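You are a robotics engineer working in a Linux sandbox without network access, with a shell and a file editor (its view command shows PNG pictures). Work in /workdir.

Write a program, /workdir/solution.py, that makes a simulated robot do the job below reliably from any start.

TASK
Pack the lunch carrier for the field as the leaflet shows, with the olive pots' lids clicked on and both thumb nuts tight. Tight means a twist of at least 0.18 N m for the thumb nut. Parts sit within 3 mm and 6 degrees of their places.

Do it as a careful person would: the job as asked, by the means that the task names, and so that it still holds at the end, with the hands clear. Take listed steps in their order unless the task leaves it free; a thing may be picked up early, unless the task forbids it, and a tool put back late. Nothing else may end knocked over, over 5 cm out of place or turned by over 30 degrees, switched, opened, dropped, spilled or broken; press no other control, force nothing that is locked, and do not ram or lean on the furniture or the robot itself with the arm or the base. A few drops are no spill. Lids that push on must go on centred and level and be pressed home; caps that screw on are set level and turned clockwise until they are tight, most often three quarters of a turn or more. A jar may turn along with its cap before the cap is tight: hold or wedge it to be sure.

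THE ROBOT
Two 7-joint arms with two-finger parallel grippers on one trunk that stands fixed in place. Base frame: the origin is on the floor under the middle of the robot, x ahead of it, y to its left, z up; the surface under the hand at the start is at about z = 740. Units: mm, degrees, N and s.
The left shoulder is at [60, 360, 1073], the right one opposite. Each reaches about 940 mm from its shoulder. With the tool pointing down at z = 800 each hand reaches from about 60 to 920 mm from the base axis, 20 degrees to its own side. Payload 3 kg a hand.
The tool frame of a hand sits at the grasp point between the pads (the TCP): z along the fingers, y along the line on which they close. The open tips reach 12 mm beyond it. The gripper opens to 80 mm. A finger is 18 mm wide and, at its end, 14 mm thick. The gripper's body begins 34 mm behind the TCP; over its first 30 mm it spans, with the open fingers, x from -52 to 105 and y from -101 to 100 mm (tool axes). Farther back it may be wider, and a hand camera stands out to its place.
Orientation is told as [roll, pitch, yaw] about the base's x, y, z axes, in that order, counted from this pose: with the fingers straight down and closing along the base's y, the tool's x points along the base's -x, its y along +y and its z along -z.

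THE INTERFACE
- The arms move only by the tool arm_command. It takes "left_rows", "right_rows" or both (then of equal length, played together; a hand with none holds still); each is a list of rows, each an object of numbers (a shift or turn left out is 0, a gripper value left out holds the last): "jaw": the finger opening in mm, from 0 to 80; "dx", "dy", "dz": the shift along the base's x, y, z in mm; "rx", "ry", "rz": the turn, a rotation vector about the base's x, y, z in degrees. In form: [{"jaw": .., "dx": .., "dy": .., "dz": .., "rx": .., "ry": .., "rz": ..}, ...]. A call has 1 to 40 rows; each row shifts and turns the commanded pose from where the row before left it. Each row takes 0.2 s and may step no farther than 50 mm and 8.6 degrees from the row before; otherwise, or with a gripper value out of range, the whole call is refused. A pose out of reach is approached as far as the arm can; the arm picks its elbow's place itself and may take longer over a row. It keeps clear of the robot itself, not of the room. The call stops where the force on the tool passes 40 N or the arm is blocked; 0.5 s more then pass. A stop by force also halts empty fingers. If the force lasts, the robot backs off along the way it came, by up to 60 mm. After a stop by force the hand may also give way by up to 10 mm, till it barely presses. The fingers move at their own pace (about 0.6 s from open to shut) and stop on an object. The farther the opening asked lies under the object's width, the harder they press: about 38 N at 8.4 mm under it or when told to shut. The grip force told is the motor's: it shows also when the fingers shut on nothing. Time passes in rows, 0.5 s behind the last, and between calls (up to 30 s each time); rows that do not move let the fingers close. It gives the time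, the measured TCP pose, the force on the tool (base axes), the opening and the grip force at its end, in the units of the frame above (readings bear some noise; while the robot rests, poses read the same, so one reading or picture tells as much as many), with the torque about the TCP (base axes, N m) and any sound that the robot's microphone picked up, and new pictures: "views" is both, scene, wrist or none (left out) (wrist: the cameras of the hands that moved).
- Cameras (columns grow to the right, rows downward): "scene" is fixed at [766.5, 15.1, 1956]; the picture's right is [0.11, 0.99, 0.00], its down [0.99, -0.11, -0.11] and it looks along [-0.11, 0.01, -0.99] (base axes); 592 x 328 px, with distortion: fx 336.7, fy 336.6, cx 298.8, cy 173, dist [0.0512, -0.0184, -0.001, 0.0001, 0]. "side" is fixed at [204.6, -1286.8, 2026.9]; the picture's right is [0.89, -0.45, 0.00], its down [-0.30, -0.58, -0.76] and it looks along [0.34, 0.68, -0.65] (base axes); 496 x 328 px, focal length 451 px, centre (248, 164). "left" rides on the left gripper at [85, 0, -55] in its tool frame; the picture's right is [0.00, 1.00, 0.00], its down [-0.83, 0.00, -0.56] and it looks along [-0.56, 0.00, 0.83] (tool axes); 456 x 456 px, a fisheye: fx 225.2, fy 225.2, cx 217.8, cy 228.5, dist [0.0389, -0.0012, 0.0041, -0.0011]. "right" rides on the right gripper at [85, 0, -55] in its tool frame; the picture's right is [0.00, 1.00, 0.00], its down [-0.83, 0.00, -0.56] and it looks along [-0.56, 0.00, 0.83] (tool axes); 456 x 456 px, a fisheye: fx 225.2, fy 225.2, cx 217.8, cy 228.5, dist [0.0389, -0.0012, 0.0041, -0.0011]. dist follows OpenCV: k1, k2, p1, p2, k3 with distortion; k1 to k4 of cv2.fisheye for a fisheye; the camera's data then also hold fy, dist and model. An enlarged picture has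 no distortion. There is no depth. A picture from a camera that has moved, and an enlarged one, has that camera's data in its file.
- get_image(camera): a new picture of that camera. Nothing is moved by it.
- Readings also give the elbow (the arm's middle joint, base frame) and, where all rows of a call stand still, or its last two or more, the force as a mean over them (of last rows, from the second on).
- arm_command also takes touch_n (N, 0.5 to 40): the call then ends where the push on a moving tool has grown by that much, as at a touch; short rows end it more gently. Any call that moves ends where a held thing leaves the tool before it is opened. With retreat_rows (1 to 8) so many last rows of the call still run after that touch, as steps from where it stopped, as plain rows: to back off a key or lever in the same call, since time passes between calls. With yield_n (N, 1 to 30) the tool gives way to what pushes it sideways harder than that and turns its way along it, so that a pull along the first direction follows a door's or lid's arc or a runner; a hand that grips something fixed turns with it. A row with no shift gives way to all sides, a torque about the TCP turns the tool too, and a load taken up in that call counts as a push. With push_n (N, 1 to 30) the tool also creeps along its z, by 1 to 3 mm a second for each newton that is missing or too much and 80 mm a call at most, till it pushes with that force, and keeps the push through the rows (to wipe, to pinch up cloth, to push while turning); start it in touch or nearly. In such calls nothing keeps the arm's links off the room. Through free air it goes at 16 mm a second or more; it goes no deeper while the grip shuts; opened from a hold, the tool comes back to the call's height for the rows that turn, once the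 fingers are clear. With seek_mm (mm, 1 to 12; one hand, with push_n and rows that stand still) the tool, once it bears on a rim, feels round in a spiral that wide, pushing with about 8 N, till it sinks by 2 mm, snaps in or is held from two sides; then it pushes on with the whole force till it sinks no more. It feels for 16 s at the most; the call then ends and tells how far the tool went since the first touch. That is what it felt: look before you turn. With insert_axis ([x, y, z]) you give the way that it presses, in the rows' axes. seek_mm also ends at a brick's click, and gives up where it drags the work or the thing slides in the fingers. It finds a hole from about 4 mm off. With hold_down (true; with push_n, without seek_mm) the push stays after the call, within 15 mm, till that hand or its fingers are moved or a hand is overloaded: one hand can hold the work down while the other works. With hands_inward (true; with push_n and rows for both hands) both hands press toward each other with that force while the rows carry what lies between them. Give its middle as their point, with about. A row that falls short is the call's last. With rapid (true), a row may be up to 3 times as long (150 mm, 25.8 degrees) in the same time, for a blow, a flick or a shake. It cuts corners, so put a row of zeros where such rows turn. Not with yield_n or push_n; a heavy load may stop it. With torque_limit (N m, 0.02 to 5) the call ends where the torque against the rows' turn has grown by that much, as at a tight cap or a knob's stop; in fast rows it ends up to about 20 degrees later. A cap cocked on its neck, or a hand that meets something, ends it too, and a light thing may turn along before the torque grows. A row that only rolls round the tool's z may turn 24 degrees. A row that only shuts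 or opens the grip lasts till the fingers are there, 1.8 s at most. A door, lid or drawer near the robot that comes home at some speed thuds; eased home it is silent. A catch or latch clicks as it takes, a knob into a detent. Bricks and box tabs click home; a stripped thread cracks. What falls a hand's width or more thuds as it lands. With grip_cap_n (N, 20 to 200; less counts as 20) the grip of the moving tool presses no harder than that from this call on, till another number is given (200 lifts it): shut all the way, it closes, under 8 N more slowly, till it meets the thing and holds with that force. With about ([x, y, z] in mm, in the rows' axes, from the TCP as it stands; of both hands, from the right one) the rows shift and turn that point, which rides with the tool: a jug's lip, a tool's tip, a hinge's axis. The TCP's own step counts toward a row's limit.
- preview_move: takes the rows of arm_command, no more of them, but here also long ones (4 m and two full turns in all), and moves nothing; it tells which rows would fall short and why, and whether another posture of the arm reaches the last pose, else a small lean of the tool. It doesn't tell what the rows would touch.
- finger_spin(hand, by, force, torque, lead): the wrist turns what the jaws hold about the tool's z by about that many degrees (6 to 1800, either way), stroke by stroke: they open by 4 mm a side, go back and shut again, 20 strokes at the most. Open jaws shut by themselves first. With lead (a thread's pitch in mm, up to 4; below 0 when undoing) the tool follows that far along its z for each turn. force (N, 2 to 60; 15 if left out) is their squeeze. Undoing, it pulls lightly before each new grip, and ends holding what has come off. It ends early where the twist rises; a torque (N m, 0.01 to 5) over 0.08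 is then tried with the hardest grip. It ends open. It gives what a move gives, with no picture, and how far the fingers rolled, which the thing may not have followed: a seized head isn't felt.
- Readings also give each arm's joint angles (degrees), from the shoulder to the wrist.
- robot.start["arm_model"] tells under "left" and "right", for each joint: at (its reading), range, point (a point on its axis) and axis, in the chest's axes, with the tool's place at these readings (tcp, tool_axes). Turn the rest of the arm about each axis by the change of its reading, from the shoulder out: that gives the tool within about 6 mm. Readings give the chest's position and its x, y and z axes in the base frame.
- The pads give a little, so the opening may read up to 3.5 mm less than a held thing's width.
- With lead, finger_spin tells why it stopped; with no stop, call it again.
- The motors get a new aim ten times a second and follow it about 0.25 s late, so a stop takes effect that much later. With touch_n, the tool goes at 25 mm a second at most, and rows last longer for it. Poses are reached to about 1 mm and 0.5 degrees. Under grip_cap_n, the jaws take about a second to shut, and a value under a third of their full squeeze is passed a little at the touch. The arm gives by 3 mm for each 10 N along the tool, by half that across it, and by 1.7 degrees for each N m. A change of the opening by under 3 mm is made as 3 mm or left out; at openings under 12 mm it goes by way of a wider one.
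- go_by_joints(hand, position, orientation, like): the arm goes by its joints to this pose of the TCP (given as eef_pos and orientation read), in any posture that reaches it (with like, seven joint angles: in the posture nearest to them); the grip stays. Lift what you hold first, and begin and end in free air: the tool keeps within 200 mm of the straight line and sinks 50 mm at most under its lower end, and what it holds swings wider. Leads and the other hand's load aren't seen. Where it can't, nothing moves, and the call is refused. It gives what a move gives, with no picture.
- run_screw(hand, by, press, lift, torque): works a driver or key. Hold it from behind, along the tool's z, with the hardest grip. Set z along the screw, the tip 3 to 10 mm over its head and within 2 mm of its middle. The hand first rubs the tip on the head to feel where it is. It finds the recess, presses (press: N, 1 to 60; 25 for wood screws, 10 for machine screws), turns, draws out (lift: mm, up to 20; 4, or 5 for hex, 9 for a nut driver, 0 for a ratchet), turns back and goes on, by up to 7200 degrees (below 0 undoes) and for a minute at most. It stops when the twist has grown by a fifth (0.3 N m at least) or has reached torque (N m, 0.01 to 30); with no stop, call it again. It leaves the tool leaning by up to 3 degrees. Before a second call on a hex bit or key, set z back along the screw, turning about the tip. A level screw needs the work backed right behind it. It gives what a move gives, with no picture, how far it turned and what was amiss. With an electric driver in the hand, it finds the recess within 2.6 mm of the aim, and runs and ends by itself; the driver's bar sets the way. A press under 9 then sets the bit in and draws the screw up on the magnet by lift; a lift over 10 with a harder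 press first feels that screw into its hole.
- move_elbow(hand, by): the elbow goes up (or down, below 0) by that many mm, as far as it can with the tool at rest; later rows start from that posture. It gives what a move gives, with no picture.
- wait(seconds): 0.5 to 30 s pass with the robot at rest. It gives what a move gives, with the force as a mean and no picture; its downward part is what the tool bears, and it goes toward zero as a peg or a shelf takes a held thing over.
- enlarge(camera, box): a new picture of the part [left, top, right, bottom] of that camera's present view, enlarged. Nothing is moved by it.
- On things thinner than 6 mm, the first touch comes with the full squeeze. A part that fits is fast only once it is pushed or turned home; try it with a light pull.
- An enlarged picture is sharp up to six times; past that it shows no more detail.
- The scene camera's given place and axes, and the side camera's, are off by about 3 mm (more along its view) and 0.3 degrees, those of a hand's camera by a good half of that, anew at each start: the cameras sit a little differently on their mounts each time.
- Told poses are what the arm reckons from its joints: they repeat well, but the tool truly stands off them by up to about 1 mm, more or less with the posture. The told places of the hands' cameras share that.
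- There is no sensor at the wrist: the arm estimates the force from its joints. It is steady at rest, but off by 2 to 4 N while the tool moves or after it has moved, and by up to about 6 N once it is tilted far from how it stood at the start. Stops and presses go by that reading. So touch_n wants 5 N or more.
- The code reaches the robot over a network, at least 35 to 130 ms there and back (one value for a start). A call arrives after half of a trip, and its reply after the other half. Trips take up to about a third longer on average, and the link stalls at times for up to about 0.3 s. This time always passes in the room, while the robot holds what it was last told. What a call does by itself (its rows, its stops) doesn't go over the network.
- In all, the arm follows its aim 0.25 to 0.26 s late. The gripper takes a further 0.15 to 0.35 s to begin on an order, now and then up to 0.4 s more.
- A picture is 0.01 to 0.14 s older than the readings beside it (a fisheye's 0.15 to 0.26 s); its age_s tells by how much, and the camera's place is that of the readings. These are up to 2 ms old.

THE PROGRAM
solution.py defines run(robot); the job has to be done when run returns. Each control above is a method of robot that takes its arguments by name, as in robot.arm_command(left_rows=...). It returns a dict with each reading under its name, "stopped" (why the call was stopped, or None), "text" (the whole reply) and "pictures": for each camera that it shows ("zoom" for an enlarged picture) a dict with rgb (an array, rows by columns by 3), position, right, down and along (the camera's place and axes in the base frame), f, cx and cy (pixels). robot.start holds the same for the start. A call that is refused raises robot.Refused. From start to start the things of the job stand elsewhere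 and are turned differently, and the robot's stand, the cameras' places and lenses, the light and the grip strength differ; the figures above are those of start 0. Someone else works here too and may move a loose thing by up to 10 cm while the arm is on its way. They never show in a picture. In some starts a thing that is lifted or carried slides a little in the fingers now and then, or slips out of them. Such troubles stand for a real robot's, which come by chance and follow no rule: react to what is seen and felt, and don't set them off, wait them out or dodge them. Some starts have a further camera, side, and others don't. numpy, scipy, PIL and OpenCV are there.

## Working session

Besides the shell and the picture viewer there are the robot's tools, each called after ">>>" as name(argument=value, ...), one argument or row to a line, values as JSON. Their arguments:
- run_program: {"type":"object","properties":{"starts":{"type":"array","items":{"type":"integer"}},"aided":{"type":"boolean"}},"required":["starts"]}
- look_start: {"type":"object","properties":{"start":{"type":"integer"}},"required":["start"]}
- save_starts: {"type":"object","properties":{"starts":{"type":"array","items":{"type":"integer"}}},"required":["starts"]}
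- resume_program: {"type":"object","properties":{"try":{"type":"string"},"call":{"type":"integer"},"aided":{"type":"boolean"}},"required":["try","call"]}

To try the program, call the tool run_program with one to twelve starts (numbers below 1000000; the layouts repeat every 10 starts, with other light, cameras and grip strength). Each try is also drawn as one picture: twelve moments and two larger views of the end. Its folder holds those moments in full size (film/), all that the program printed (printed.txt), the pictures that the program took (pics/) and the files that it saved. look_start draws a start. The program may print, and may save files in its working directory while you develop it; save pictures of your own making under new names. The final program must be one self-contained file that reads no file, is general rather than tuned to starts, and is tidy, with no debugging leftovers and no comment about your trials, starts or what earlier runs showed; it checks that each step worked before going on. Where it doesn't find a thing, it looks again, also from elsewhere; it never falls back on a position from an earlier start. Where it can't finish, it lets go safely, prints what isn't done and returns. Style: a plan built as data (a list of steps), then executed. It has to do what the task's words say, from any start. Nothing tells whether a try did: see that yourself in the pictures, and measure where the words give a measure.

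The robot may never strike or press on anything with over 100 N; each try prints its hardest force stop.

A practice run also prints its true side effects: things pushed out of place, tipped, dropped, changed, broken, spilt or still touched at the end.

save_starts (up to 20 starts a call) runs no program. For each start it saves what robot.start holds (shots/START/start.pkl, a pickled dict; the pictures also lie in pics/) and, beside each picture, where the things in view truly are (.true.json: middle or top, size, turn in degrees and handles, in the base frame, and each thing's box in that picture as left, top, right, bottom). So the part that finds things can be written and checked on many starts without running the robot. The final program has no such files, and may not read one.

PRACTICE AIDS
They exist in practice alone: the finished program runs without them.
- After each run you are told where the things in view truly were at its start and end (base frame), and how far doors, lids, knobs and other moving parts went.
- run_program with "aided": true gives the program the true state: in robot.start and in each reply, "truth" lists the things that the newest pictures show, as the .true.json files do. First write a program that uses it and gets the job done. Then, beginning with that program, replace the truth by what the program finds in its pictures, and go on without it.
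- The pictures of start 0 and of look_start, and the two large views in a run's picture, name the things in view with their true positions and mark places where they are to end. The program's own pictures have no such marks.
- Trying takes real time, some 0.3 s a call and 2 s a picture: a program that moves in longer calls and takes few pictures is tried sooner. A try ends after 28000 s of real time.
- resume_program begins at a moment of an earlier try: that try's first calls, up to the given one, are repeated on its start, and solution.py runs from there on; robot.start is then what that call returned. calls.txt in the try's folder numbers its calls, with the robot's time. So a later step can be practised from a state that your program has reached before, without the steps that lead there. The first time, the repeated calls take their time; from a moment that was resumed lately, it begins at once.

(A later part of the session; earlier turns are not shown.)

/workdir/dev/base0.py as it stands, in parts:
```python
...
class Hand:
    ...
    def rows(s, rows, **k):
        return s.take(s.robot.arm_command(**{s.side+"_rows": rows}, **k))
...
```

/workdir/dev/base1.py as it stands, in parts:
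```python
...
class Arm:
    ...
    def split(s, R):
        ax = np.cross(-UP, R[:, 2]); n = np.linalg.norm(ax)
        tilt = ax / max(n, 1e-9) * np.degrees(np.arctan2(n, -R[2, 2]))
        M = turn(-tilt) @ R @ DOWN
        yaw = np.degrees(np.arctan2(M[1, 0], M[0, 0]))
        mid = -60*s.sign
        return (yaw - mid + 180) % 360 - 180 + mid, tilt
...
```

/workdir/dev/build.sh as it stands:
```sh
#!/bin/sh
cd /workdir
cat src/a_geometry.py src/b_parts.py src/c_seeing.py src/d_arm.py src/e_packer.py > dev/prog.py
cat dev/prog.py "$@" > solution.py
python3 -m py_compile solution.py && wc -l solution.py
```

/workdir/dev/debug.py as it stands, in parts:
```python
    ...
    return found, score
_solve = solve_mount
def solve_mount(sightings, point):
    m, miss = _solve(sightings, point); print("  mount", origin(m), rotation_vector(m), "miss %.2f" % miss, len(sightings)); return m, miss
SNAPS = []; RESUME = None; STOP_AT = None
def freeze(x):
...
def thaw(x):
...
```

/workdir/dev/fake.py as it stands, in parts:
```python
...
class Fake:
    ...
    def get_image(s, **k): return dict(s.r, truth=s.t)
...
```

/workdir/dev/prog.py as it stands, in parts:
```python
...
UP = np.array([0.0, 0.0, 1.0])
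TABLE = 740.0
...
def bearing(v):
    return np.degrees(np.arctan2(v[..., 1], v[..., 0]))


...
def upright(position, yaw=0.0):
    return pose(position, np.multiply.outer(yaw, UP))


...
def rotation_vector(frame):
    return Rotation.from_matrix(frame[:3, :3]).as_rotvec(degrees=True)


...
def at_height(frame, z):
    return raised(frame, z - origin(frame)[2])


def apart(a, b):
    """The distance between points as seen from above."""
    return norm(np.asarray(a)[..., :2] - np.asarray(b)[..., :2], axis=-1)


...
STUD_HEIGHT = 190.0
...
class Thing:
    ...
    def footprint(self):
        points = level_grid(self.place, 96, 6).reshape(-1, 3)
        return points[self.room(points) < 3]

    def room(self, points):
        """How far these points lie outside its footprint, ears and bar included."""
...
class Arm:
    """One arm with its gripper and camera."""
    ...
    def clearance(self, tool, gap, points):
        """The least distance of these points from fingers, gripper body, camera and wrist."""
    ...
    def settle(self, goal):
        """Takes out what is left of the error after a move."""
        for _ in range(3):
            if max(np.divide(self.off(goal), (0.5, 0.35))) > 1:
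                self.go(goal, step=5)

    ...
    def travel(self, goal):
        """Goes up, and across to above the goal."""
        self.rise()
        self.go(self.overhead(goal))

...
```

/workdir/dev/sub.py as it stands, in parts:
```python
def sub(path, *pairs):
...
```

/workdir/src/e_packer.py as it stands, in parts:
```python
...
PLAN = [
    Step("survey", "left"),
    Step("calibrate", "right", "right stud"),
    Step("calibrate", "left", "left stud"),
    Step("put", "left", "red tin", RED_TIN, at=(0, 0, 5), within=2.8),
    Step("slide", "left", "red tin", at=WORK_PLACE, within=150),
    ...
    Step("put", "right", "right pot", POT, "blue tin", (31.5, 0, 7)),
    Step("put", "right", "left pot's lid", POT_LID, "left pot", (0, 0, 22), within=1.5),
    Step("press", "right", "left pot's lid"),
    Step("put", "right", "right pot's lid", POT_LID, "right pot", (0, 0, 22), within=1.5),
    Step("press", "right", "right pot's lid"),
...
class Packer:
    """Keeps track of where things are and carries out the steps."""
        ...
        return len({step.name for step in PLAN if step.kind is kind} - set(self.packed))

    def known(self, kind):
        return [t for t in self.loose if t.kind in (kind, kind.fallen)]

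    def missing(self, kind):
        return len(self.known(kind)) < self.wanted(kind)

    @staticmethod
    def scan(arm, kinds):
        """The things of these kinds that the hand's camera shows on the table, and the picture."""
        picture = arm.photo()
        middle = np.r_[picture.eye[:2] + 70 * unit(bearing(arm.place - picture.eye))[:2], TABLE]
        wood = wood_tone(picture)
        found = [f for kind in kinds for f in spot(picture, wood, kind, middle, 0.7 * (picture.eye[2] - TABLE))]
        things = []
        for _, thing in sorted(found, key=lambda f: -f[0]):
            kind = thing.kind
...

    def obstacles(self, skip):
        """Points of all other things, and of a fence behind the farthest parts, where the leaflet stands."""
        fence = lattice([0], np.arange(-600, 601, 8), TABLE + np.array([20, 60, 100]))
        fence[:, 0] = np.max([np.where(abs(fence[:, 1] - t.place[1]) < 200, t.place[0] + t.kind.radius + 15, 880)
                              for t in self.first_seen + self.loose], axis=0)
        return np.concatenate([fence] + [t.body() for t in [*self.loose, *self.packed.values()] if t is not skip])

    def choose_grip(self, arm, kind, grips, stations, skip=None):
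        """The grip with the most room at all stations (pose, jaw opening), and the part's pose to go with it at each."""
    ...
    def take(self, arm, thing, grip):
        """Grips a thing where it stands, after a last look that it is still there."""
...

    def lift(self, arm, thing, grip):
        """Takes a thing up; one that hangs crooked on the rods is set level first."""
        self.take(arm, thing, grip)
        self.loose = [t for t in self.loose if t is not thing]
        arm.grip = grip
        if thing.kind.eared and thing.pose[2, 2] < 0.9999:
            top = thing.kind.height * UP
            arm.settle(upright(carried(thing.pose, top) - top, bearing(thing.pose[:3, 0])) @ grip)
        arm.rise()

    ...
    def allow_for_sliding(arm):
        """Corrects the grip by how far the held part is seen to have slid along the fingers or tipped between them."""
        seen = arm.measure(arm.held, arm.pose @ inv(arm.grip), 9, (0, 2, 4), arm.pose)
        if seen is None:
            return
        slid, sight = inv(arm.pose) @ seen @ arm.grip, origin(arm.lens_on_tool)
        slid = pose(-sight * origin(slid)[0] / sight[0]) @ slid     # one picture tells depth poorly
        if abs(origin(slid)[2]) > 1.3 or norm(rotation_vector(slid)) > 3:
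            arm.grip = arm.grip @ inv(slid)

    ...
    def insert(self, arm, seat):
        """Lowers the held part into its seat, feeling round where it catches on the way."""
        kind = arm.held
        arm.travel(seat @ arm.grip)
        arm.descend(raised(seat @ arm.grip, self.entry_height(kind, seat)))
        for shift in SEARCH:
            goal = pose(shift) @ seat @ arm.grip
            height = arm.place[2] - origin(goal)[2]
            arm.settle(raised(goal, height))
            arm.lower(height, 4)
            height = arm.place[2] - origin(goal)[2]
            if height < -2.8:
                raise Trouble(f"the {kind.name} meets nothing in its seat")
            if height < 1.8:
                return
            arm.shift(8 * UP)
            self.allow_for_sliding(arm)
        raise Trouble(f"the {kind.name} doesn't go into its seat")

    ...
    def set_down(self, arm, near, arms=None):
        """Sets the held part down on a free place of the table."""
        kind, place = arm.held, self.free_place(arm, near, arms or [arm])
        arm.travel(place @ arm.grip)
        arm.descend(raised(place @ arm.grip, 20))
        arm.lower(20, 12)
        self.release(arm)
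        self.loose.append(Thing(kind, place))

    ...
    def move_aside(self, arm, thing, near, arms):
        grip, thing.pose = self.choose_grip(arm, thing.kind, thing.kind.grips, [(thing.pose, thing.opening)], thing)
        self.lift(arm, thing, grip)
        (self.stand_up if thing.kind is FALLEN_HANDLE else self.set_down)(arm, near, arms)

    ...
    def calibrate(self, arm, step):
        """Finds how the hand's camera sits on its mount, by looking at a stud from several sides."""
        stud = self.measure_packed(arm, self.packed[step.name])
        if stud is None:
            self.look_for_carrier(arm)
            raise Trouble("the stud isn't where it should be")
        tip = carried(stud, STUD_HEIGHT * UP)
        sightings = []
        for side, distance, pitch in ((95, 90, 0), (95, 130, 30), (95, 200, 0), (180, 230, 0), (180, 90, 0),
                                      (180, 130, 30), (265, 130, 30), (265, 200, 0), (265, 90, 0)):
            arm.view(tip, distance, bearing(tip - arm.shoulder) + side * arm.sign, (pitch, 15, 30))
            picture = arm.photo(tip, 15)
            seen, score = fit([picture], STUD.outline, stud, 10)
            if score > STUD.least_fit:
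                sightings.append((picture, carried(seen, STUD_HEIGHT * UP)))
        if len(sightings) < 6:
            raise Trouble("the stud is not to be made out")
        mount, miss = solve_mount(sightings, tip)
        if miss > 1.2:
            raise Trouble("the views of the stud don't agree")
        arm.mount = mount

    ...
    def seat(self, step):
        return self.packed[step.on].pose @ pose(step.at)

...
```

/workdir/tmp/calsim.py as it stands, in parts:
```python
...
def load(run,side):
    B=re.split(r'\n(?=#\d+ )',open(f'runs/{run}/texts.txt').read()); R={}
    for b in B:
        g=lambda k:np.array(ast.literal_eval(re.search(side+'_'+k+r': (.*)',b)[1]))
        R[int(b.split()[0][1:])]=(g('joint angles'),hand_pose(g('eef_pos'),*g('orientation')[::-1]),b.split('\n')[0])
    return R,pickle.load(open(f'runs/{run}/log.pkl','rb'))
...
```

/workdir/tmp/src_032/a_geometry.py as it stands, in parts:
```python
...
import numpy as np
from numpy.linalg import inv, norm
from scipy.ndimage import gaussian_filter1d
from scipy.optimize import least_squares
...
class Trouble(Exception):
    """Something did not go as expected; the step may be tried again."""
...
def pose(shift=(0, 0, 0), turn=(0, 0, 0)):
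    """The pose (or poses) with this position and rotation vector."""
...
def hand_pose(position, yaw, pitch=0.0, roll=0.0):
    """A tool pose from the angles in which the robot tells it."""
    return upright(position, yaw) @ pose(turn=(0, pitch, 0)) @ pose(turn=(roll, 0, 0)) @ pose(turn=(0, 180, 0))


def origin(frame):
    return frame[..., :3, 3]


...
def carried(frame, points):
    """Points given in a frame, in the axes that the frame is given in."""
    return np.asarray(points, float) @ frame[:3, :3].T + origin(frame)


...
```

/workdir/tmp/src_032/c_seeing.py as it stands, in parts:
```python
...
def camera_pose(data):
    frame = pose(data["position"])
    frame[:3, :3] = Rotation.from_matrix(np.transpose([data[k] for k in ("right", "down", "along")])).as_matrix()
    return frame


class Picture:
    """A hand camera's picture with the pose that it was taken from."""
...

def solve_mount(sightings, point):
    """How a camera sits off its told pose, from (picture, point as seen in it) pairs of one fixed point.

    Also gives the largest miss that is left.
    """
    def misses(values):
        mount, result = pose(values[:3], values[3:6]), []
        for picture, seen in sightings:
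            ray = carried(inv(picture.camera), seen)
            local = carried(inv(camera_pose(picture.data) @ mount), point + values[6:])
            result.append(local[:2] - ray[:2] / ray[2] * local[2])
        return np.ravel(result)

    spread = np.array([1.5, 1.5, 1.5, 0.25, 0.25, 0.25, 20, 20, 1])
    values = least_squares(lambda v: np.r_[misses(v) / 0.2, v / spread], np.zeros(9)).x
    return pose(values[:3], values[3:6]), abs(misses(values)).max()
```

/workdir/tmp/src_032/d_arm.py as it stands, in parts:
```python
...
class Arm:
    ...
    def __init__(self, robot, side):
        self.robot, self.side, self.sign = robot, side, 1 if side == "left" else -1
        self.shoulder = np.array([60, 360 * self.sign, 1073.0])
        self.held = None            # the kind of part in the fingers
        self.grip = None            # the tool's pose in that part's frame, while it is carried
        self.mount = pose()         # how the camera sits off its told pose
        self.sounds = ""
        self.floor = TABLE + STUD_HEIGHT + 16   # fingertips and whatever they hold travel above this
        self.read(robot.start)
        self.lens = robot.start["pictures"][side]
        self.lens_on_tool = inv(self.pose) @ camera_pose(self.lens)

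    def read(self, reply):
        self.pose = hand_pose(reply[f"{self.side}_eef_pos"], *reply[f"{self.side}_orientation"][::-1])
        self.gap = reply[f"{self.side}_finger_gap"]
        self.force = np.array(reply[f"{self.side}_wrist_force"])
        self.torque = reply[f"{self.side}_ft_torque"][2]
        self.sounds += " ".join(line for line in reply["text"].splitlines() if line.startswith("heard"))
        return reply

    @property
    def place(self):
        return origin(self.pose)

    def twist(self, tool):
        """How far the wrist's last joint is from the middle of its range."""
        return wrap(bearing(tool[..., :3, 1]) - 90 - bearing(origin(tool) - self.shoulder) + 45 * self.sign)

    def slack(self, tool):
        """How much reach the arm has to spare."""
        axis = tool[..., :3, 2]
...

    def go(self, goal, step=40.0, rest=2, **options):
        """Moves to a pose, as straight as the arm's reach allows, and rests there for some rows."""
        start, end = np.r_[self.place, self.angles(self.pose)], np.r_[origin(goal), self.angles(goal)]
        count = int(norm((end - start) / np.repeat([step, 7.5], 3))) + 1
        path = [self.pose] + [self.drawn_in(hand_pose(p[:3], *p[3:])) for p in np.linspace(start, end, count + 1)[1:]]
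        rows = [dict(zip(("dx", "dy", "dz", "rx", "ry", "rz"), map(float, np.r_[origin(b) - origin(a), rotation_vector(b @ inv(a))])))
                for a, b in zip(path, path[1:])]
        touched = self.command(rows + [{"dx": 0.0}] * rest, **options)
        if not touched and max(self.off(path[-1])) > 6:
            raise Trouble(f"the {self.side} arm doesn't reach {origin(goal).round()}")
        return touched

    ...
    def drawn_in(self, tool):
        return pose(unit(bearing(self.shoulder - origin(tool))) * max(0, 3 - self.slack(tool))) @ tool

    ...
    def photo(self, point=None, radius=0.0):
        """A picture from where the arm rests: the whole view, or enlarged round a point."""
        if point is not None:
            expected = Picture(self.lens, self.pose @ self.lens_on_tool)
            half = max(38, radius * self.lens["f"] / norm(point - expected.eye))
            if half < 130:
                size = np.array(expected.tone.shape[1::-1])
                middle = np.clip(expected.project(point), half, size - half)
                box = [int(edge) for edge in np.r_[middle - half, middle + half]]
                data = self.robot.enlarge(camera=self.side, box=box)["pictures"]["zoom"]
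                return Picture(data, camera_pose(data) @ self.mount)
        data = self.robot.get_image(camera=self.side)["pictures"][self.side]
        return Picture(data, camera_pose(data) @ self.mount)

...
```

View /workdir/tmp/m.png

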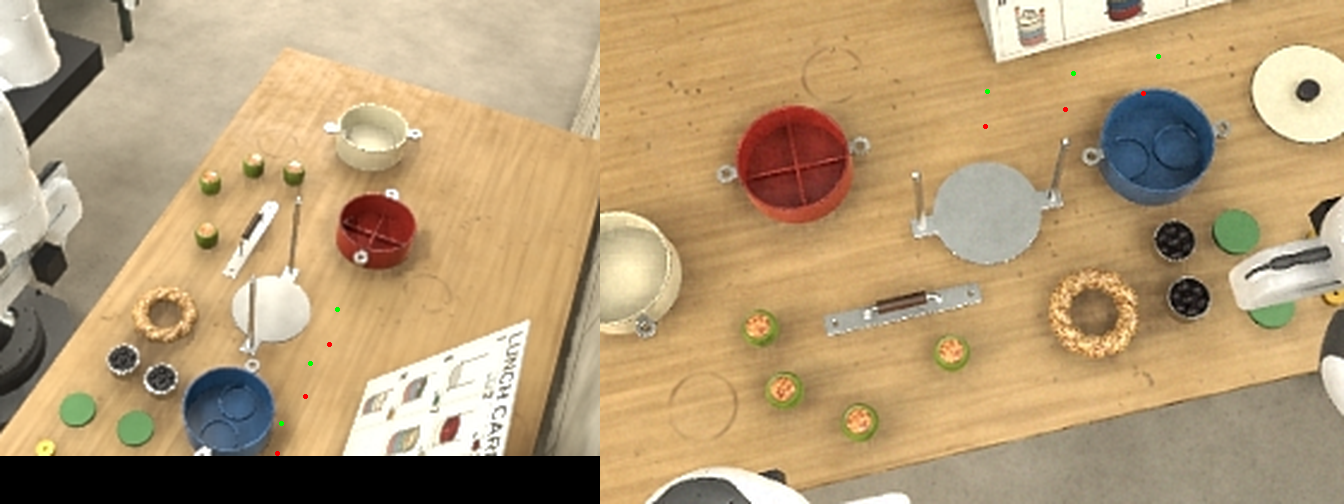

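```bash
cd /workdir && awk '/== put right nut/,/== tighten right/' runs/032_start51/dbg.txt | grep -v "740. \] yaw 0.0" | cut -c1-130 | head -70
```

```text
== put right nut (call 1356)
  #1374 new [('thumb nut', 609, -339)] gone []
  #1378 p303 fit stud 0.57 at [773.1 -72.1 740. ] yaw -92.3 d [-0.74 -1.15]
  grip thumb nut [([68.0, -0.0, 0.0], 8.5), ([50.0, 0.0, 0.0], 99.0)]
  #1386 p306 fit thumb nut 0.74 at [ 606.5 -345.2  740. ] yaw 50.0 d [-5.08  0.33]
    stop: stopped in row 10 (right han touch [[772.4, -71.9, 944.9]] [[0.3, 4.9, 2.5]]
  lowered: left 2.5 side [-0.8 -0.1] F [0.3 4.9 2.5] gap 24.5
  #1400 p307 hand thumb nut 0.63 at [772.1 -75.1 935.1] yaw 67.5 d [ 3.48  1.56 -0.71]
  lowered: left -1.3 side [0.3 0.4] F [0.4 3.6 4.2] gap 24.5
  #1407 p308 fit thumb nut 0.45 at [766.8 -78.9 926.5] yaw -92.3 d [ 7.02 -6.05]
  #1409 p309 fit stud 0.51 at [776.6  86.1 740. ] yaw -92.3 d [-1.21 -3.82]
  #1411 p310 fit stud 0.41 at [766.3 -79.9 740. ] yaw -92.3 d [ 8.1  -6.51]
  #1413 p311 fit cream tin 0.61 at [774.4   6.7 845. ] yaw -92.3 d [-0.83 -3.26]
  #1415 p312 fit cream tin 0.59 at [774.3   6.6 845. ] yaw -92.3 d [ 0.16 -0.07]
  #1417 p313 fit stud 0.56 at [776.6  86.3 740. ] yaw -96.0 d [-0.48 -5.63]
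  #1419 p314 fit stud 0.35 at [767.1 -80.4 740. ] yaw -96.0 d [9.22 3.3 ]
  #1421 p315 fit cream tin 0.63 at [774.2   6.6 845. ] yaw -96.0 d [-0.08 -0.1 ]
  #1423 p316 fit cream tin 0.59 at [774.2   7.  845. ] yaw -96.0 d [-0.38 -0.08]
  #1425 p317 fit stud 0.50 at [776.7  86.2 740. ] yaw -96.0 d [ 0.05 -5.36]
  #1427 p318 fit stud 0.36 at [767.1 -80.2 740. ] yaw -96.0 d [9.46 3.4 ]
  #1429 p319 fit cream tin 0.61 at [774.5   6.6 845. ] yaw -96.0 d [0.43 0.3 ]
  #1431 p320 fit cream tin 0.62 at [774.1   6.7 845. ] yaw -96.0 d [-0.13 -0.35]
put right nut: the carrier is not to be found
  #1475 p338 pair thumb nut 0.07 at [743.5 104.8 923.9] yaw -96.0 d [-14.03  -0.48  -2.61]
  #1475 p338 pair thumb nut 0.13 at [751.3  78.1 891.9] yaw -96.0 d [ 11.68  10.07 -12.57]
  #1475 p338 pair thumb nut 0.75 at [777.   87.5 917.7] yaw -96.0 d [-0.34 14.7  -8.79]
  #1475 p338 pair thumb nut 0.77 at [777.1  87.5 917.7] yaw -96.0 d [-0.38 14.7  13.18]
  #1479 p340 pair thumb nut 0.63 at [770.5 -75.5 925.1] yaw -96.2 d [-0.26  0.06 -0.7  16.61 16.06]
  #1479 p340 pair thumb nut 0.72 at [770.9 -74.4 926.6] yaw -94.6 d [-0.37  0.27  0.93  1.79  6.35]
  #1479 p340 pair thumb nut 0.71 at [770.8 -74.4 926.5] yaw -94.6 d [ 0.03 -0.02 -0.04 -0.23 -0.14]
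  grip thumb nut [([-17.0, -15.0, 25.0], 8.2)]
    stop: stopped in row 7 (right hand touch [[765.7, -79.9, 951.3]] [[1.4, 1.9, 0.6]]
put right nut: the fingers haven't got the thumb nut
    heard: thud
  #1496 new [('thumb nut', 813, -338)] gone []
  #1500 p345 fit stud 0.12 at [762.  -63.4 740. ] yaw -96.0 d [-7.01 -3.33]
  #1501 p346 fit thumb nut 0.15 at [754.8 -59.1 926.5] yaw -96.0 d [-10.45 -10.98]
  #1504 p347 fit stud 0.55 at [776.5  94.  740. ] yaw -96.0 d [-7.98 -6.37]
  #1506 p348 fit stud 0.47 at [775.9 -64.9 740. ] yaw -96.0 d [-6.9  10.65]
  grip thumb nut [([70.0, -0.0, 0.0], 8.5), ([50.0, 0.0, 0.0], 24.0)]
  #1514 p351 fit thumb nut 0.76 at [ 810.8 -341.7  740. ] yaw 50.0 d [-1.49  0.19]
    stop: stopped in row 11 (right han touch [[775.7, -64.7, 942.3]] [[0.4, 2.8, 1.9]]
  lowered: left -0.1 side [ 0.6 -0.8] F [0.4 2.8 1.9] gap 24.5
  #1527 p352 fit thumb nut 0.77 at [775.2 -65.2 926.5] yaw -90.2 d [1.42 0.45]
== tighten right nut (call 1527)
```

```bash
cd /workdir/dev && cat sub.py && python3 - <<'E'
from sub import sub
s=open('/workdir/src/c_seeing.py').read()
s=s[:s.index('\n\ndef solve_mount')]
open('/workdir/src/c_seeing.py','w').write(s)
sub('a_geometry.py',("from scipy.ndimage import gaussian_filter1d","from scipy.ndimage import gaussian_filter1d, maximum_filter1d"))
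sub('d_arm.py',
("""        self.shoulder = np.array([60, 360 * self.sign, 1073.0])
""","""        self.model = robot.start["arm_model"][side]
        self.pivots = np.add(self.model["point"], robot.start["chest position"])
        self.shoulder = self.pivots[0]
"""),
("""        self.mount = pose()         # how the camera sits off its told pose
""","""        self.mount = pose()         # how the camera sits off its told pose
        self.zeros = np.zeros(7)    # how the joints stand off their readings
"""),
("""        self.pose = hand_pose(reply[f"{self.side}_eef_pos"], *reply[f"{self.side}_orientation"][::-1])
""","""        self.joints = np.array(reply[f"{self.side}_joint angles"])
        self.error = self.misreckoning(self.joints, self.zeros)
        self.pose = self.error @ hand_pose(reply[f"{self.side}_eef_pos"], *reply[f"{self.side}_orientation"][::-1])
"""),
("""    @property
    def place(self):
""",'''    def misreckoning(self, joints, zeros):
        """The motion from the tool's told pose to its true one, if the joints stand off their readings by so much."""
        told, true = (multi_dot(pose(self.pivots, self.model["axis"] * (angles - self.model["at"])[:, None]) @ pose(-self.pivots))
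                      for angles in (joints, joints + zeros))
        return true @ inv(told)

    def calibrate(self, sightings, point):
        """Finds the camera's mount and the joints' zeros from (joints, picture, point as seen in it) of one fixed point."""
        def misses(values):
            shift, turn, offset, zeros = np.split(values, (3, 6, 9))
            result = []
            for joints, picture, seen in sightings:
                camera = self.misreckoning(joints, zeros) @ camera_pose(picture.data) @ pose(shift, turn)
                ray, local = carried(inv(picture.camera), seen), carried(inv(camera), point + offset)
                result.append(local[:2] - ray[:2] / ray[2] * local[2])
            return np.ravel(result)

        spread = np.repeat([1.5, 0.2, 20, 1, 0.08], [3, 3, 2, 1, 7])
        values = least_squares(lambda v: np.r_[misses(v) / 0.2, v / spread], 0 * spread).x
        if abs(misses(values)).max() > 1:
            raise Trouble("the views of the stud don't agree")
        self.mount, self.zeros = pose(values[:3], values[3:6]), values[9:]
        self.read(self.robot.wait(seconds=0.5))

    @property
    def place(self):
'''),
(("    def go(self, goal, step","        rows = [dict(zip((\"dx\", \"dy\", \"dz\", \"rx\""),'''    def path(self, goals, step):
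        """The poses that lead from the present one through these, as straight as the arm's reach allows."""
        path = [self.pose]
        for goal in goals:
            start, end = (np.r_[origin(tool), self.angles(tool)] for tool in (path[-1], goal))
            count = int(norm((end - start) / np.repeat([step, 7.5], 3))) + 1
            path += [self.drawn_in(hand_pose(p[:3], *p[3:])) for p in np.linspace(start, end, count + 1)[1:]]
        return path

    def go(self, *goals, step=40.0, rest=2, **options):
        """Moves through poses, and rests at the last for some rows."""
        path = self.path(goals, step)
'''),
("doesn't reach {origin(goal).round()}","doesn't reach {origin(goals[-1]).round()}"),
("""                return Picture(data, camera_pose(data) @ self.mount)
        data = self.robot.get_image(camera=self.side)["pictures"][self.side]
        return Picture(data, camera_pose(data) @ self.mount)""","""                return Picture(data, self.error @ camera_pose(data) @ self.mount)
        data = self.robot.get_image(camera=self.side)["pictures"][self.side]
        return Picture(data, self.error @ camera_pose(data) @ self.mount)"""),
)
sub('a_geometry.py',("import inv, norm","import inv, multi_dot, norm"))
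E
sed -n '/def path/,/def off/p' ../src/d_arm.py
```

```text
def sub(path, *pairs):
    path='/workdir/src/'+path if '/' not in path else path
    s=open(path).read()
    for a,b in pairs:
        if isinstance(a,tuple):
            i=s.index(a[0]); j=s.index(a[1],i) if a[1] else len(s); s=s[:i]+b+s[j:]
        else:
            assert s.count(a)==1, (s.count(a), a)
            s=s.replace(a,b)
    open(path,'w').write(s)
    def path(self, goals, step):
        """The poses that lead from the present one through these, as straight as the arm's reach allows."""
        path = [self.pose]
        for goal in goals:
            start, end = (np.r_[origin(tool), self.angles(tool)] for tool in (path[-1], goal))
            count = int(norm((end - start) / np.repeat([step, 7.5], 3))) + 1
            path += [self.drawn_in(hand_pose(p[:3], *p[3:])) for p in np.linspace(start, end, count + 1)[1:]]
        return path

    def go(self, *goals, step=40.0, rest=2, **options):
        """Moves through poses, and rests at the last for some rows."""
        path = self.path(goals, step)
        rows = [dict(zip(("dx", "dy", "dz", "rx", "ry", "rz"), map(float, np.r_[origin(b) - origin(a), rotation_vector(b @ inv(a))])))
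                for a, b in zip(path, path[1:])]
        touched = self.command(rows + [{"dx": 0.0}] * rest, **options)
        if not touched and max(self.off(path[-1])) > 6:
            raise Trouble(f"the {self.side} arm doesn't reach {origin(goals[-1]).round()}")
        return touched

    def off(self, goal):
```

```bash
cd /workdir/dev && python3 - <<'E'
from sub import sub
sub('d_arm.py',("""        self.read(self.robot.wait(seconds=0.5))
""",""))
sub('e_packer.py',
("sightings.append((picture, carried(seen, STUD_HEIGHT * UP)))","sightings.append((arm.joints, picture, carried(seen, STUD_HEIGHT * UP)))"),
(("        mount, miss = solve_mount","\n    def put"),"        arm.calibrate(sightings, tip)\n"),
('''"left pot", (0, 0, 22), within=1.5)''','''"left pot", (0, 0, 22), within=2.8)'''),
('''"right pot", (0, 0, 22), within=1.5)''','''"right pot", (0, 0, 22), within=2.8)'''),
(("    def lift(self, arm, thing, grip):","    @staticmethod\n    def allow_for"),'''    def pick(self, arm, thing, grip):
        """Takes a thing to carry it; one that hangs crooked on the rods is set level."""
        self.take(arm, thing, grip)
        self.loose = [t for t in self.loose if t is not thing]
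        arm.grip = grip
        if thing.kind.eared and thing.pose[2, 2] < 0.9999:
            top = thing.kind.height * UP
            arm.settle(upright(carried(thing.pose, top) - top, bearing(thing.pose[:3, 0])) @ grip)

    def carry(self, arm, place):
        """Brings the held part over a pose, as low as the things on the way allow: straight, or from the carrier's front."""
        def lowest(tool):
            near = points[apart(points, origin(tool)) < 180]
            under = near[Thing(arm.held, tool @ inv(arm.grip)).room(near) < 10]
            levels = under[:, 2].max(initial=TABLE) + arm.grip[2, 3] + np.arange(18, 220, 10)
            return next((z for z in levels if arm.clearance(at_height(tool, z), arm.gap, near) > 6), levels[-1])

        tops = [t.footprint() + t.kind.height * UP for t in [*self.loose, *self.packed.values()]]
        points = np.concatenate([self.obstacles(), *tops])
        goal = at_height(place @ arm.grip, arm.place[2])
        front = pose((self.packed["frame"].place[0] - 130 - origin(goal)[0], 0, 0)) @ goal
        paths = [arm.path(goals, 25) for goals in ([goal], [front, goal])]
        path, heights = min(((path, maximum_filter1d([lowest(tool) for tool in path], 3)) for path in paths),
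                            key=lambda choice: sum(choice[1] - TABLE - arm.grip[2, 3]))
        arm.shift((heights[0] - arm.place[2]) * UP)
        arm.go(*map(at_height, path[1:], heights[1:]))

'''),
("self.lift(arm, thing, grip)\n        (self.stand_up","self.pick(arm, thing, grip)\n        (self.stand_up"),
("self.lift(arm, thing, grip)\n            self.insert","self.pick(arm, thing, grip)\n            self.insert"),
("def obstacles(self, skip):","def obstacles(self, skip=None):"),
("        arm.travel(seat @ arm.grip)\n","        self.carry(arm, seat)\n"),
("        arm.travel(place @ arm.grip)\n","        self.carry(arm, place)\n"),
("""        if abs(origin(slid)[2]) > 1.3 or norm(rotation_vector(slid)) > 3:
""","""        if norm(rotation_vector(slid)) > 10:
            raise Trouble(f"the {arm.held.name} has tipped in the fingers")
        if abs(origin(slid)[2]) > 1.3 or norm(rotation_vector(slid)) > 3:
"""),
)
sub('/workdir/dev/debug.py',(("_solve = solve_mount","SNAPS = []"),'''_cal = Arm.calibrate
def cal(self, sightings, point):
    _cal(self, sightings, point); print("  mount", origin(self.mount), rotation_vector(self.mount), self.zeros, len(sightings))
Arm.calibrate = cal
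_carry = Packer.carry
def carry(self, arm, place):
    go = arm.go; t0 = time.process_time()
    def spy(*goals, **k):
        print(f"  carry {arm.held.name} cpu {time.process_time() - t0:.1f}", " ".join(str(int(origin(g)[2] - TABLE - arm.grip[2, 3])) for g in goals)); return go(*goals, **k)
    arm.go = spy
    try: _carry(self, arm, place)
    finally: del arm.go
Packer.carry = carry
'''))
E
./build.sh dev/debug.py; cat > ../tmp/t_carry.py <<'E'
import sys,pickle,time; sys.path.insert(0,'/workdir')
import importlib.util
src=open('/workdir/dev/prog.py').read()+open('/workdir/dev/debug.py').read()
import types; M=types.ModuleType('m'); sys.modules['m']=M; exec(src,M.__dict__); globals().update({k:v for k,v in M.__dict__.items() if not k.startswith('__')})
class R:
    start=pickle.load(open('/workdir/shots/51/start.pkl','rb')); Refused=KeyError
def shift(self,by,**k): self.pose=pose(by)@self.pose
def go(self,*g,**k): self.rows=len(self.path(g,40)); self.pose=g[-1]
Arm.shift=shift; Arm.go=go; Packer.choose_grip=M._choose
for run in sys.argv[1:]:
  for snap in pickle.load(open(f'/workdir/runs/{run}/snaps.pkl','rb')):
    step=PLAN[snap['index']]
    if step.action!='put': continue
    p=Packer(R); vars(p).update(thaw(snap['state']))
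    for s,a in p.arms.items(): vars(a).update(thaw(snap['arms'][s]))
    arm=p.arms[step.hand]; kind=step.kind
    if not p.known(kind): continue
    thing=min(p.known(kind),key=lambda t:apart(t.place,p.packed['frame'].place))
    try: grip,seat,thing.pose=p.choose_grip(arm,kind,kind.grips,[(p.seat(step),max(kind.jaws[2:])-2),(thing.pose,thing.opening)],thing)
    except Trouble: continue
    p.loose.remove(thing); arm.pose=thing.pose@grip; arm.grip=grip; arm.held=kind; arm.gap=kind.jaws[2]
    p.carry(arm,seat); print('      rows',arm.rows)
E
cd ..; python3 tmp/t_carry.py 032_start50 032_start53 | paste - - | cut -c1-200
```

```text
1457 solution.py
  carry red tin cpu 0.0 18 18 22 208 208 208 208 208 208 208	      rows 15
  carry pepper cpu 0.0 146 146 146 146 126 86	      rows 9
  carry pepper cpu 0.0 17 17 17 17 17 40 40 40 76 76 116 116 116 86 76	      rows 18
  carry pepper cpu 0.1 17 17 17 17 17 17 17 17 40 40 40 40 40 136 136 136 136 136	      rows 21
  carry pepper cpu 0.1 17 17 17 17 17 17 17 17 17 17 17 40 40 40 136 136 136 136 136	      rows 22
  carry blue tin cpu 0.0 208 208 208 208 208 208 208 208	      rows 13
  carry olive pot cpu 0.1 126 207 207 207 156 136 136 136	      rows 14
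  carry olive pot cpu 0.1 40 60 60 60 60 80 126 126 126 126 136 136	      rows 14
  carry pot lid cpu 0.1 17 17 17 17 17 17 40 40 40 70 70 80 80 120 126 126 126 126 126 126	      rows 22
  carry pot lid cpu 0.1 17 17 17 17 17 17 70 70 70 70 120 126 126 126 126 156 156	      rows 20
  carry cream tin cpu 0.0 118 18 18 18 18 59 59 59 59 59 59 127 208 208 208 208 208 208 208 208	      rows 27
  carry bread cpu 0.1 177 177 177 177 177 177 177	      rows 8
  carry carrier lid cpu 0.1 18 18 18 18 18 18 18 18 208 208 208 208 208 208 208 208 208	      rows 22
  carry handle cpu 0.1 208 208 208 208 208 208 208 208 208 208	      rows 15
  carry red tin cpu 0.0 208 208 208 208 208 208 208 208	      rows 9
  carry pepper cpu 0.0 17 17 17 17 17 40 40 76 76 136 136 136 106 76	      rows 17
  carry pepper cpu 0.0 59 59 59 59 59 99 99 99 59 59 59 76 106 106 106 106 106 76	      rows 22
  carry pepper cpu 0.1 17 17 17 17 17 17 17 17 17 17 17 40 40 136 136 136 136 136	      rows 21
  carry pepper cpu 0.1 17 17 17 17 17 59 59 59 59 59 59 59 59 59 59 59 136 136 136 136 136	      rows 25
  carry blue tin cpu 0.0 118 118 208 208 208 208 208 208 208 208 208 208 208 208 208	      rows 18
  carry olive pot cpu 0.1 40 40 126 207 207 207 207 136 136 136	      rows 16
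  carry olive pot cpu 0.1 40 40 40 60 60 60 60 80 126 126 126 126 136 136	      rows 16
  carry pot lid cpu 0.1 17 17 17 17 17 27 50 207 207 207 207 207 156 166 166	      rows 20
  carry pot lid cpu 0.1 17 17 17 17 40 40 40 70 70 70 70 120 126 126 126 126 156 156	      rows 20
  carry cream tin cpu 0.0 118 118 118 118 118 118 118 118 118 118 18 18 126 208 208 208 208 208 208 208 208	      rows 28
  carry bread cpu 0.1 88 177 177 208 208 208 208 208	      rows 12
  carry carrier lid cpu 0.1 18 18 18 18 18 18 18 18 18 208 208 208 208 208 208 208 208 208	      rows 23
  carry handle cpu 0.1 195 195 195 208 208 208 208	      rows 10
  carry thumb nut cpu 0.1 18 18 18 18 18 18 18 18 18 18 18 168 168 237 237 237	      rows 21
```

```bash
cd /workdir/dev && python3 - <<'E'
from sub import sub
sub('e_packer.py',("""        arm.shift((heights[0] - arm.place[2]) * UP)
        arm.go(*map(at_height, path[1:], heights[1:]))
""","""        arm.shift(np.clip(heights[0] - arm.place[2], 5, 50) * UP)
        arm.go(*map(at_height, path, heights))
"""))
E
./build.sh dev/debug.py
```

```text
1457 solution.py
```

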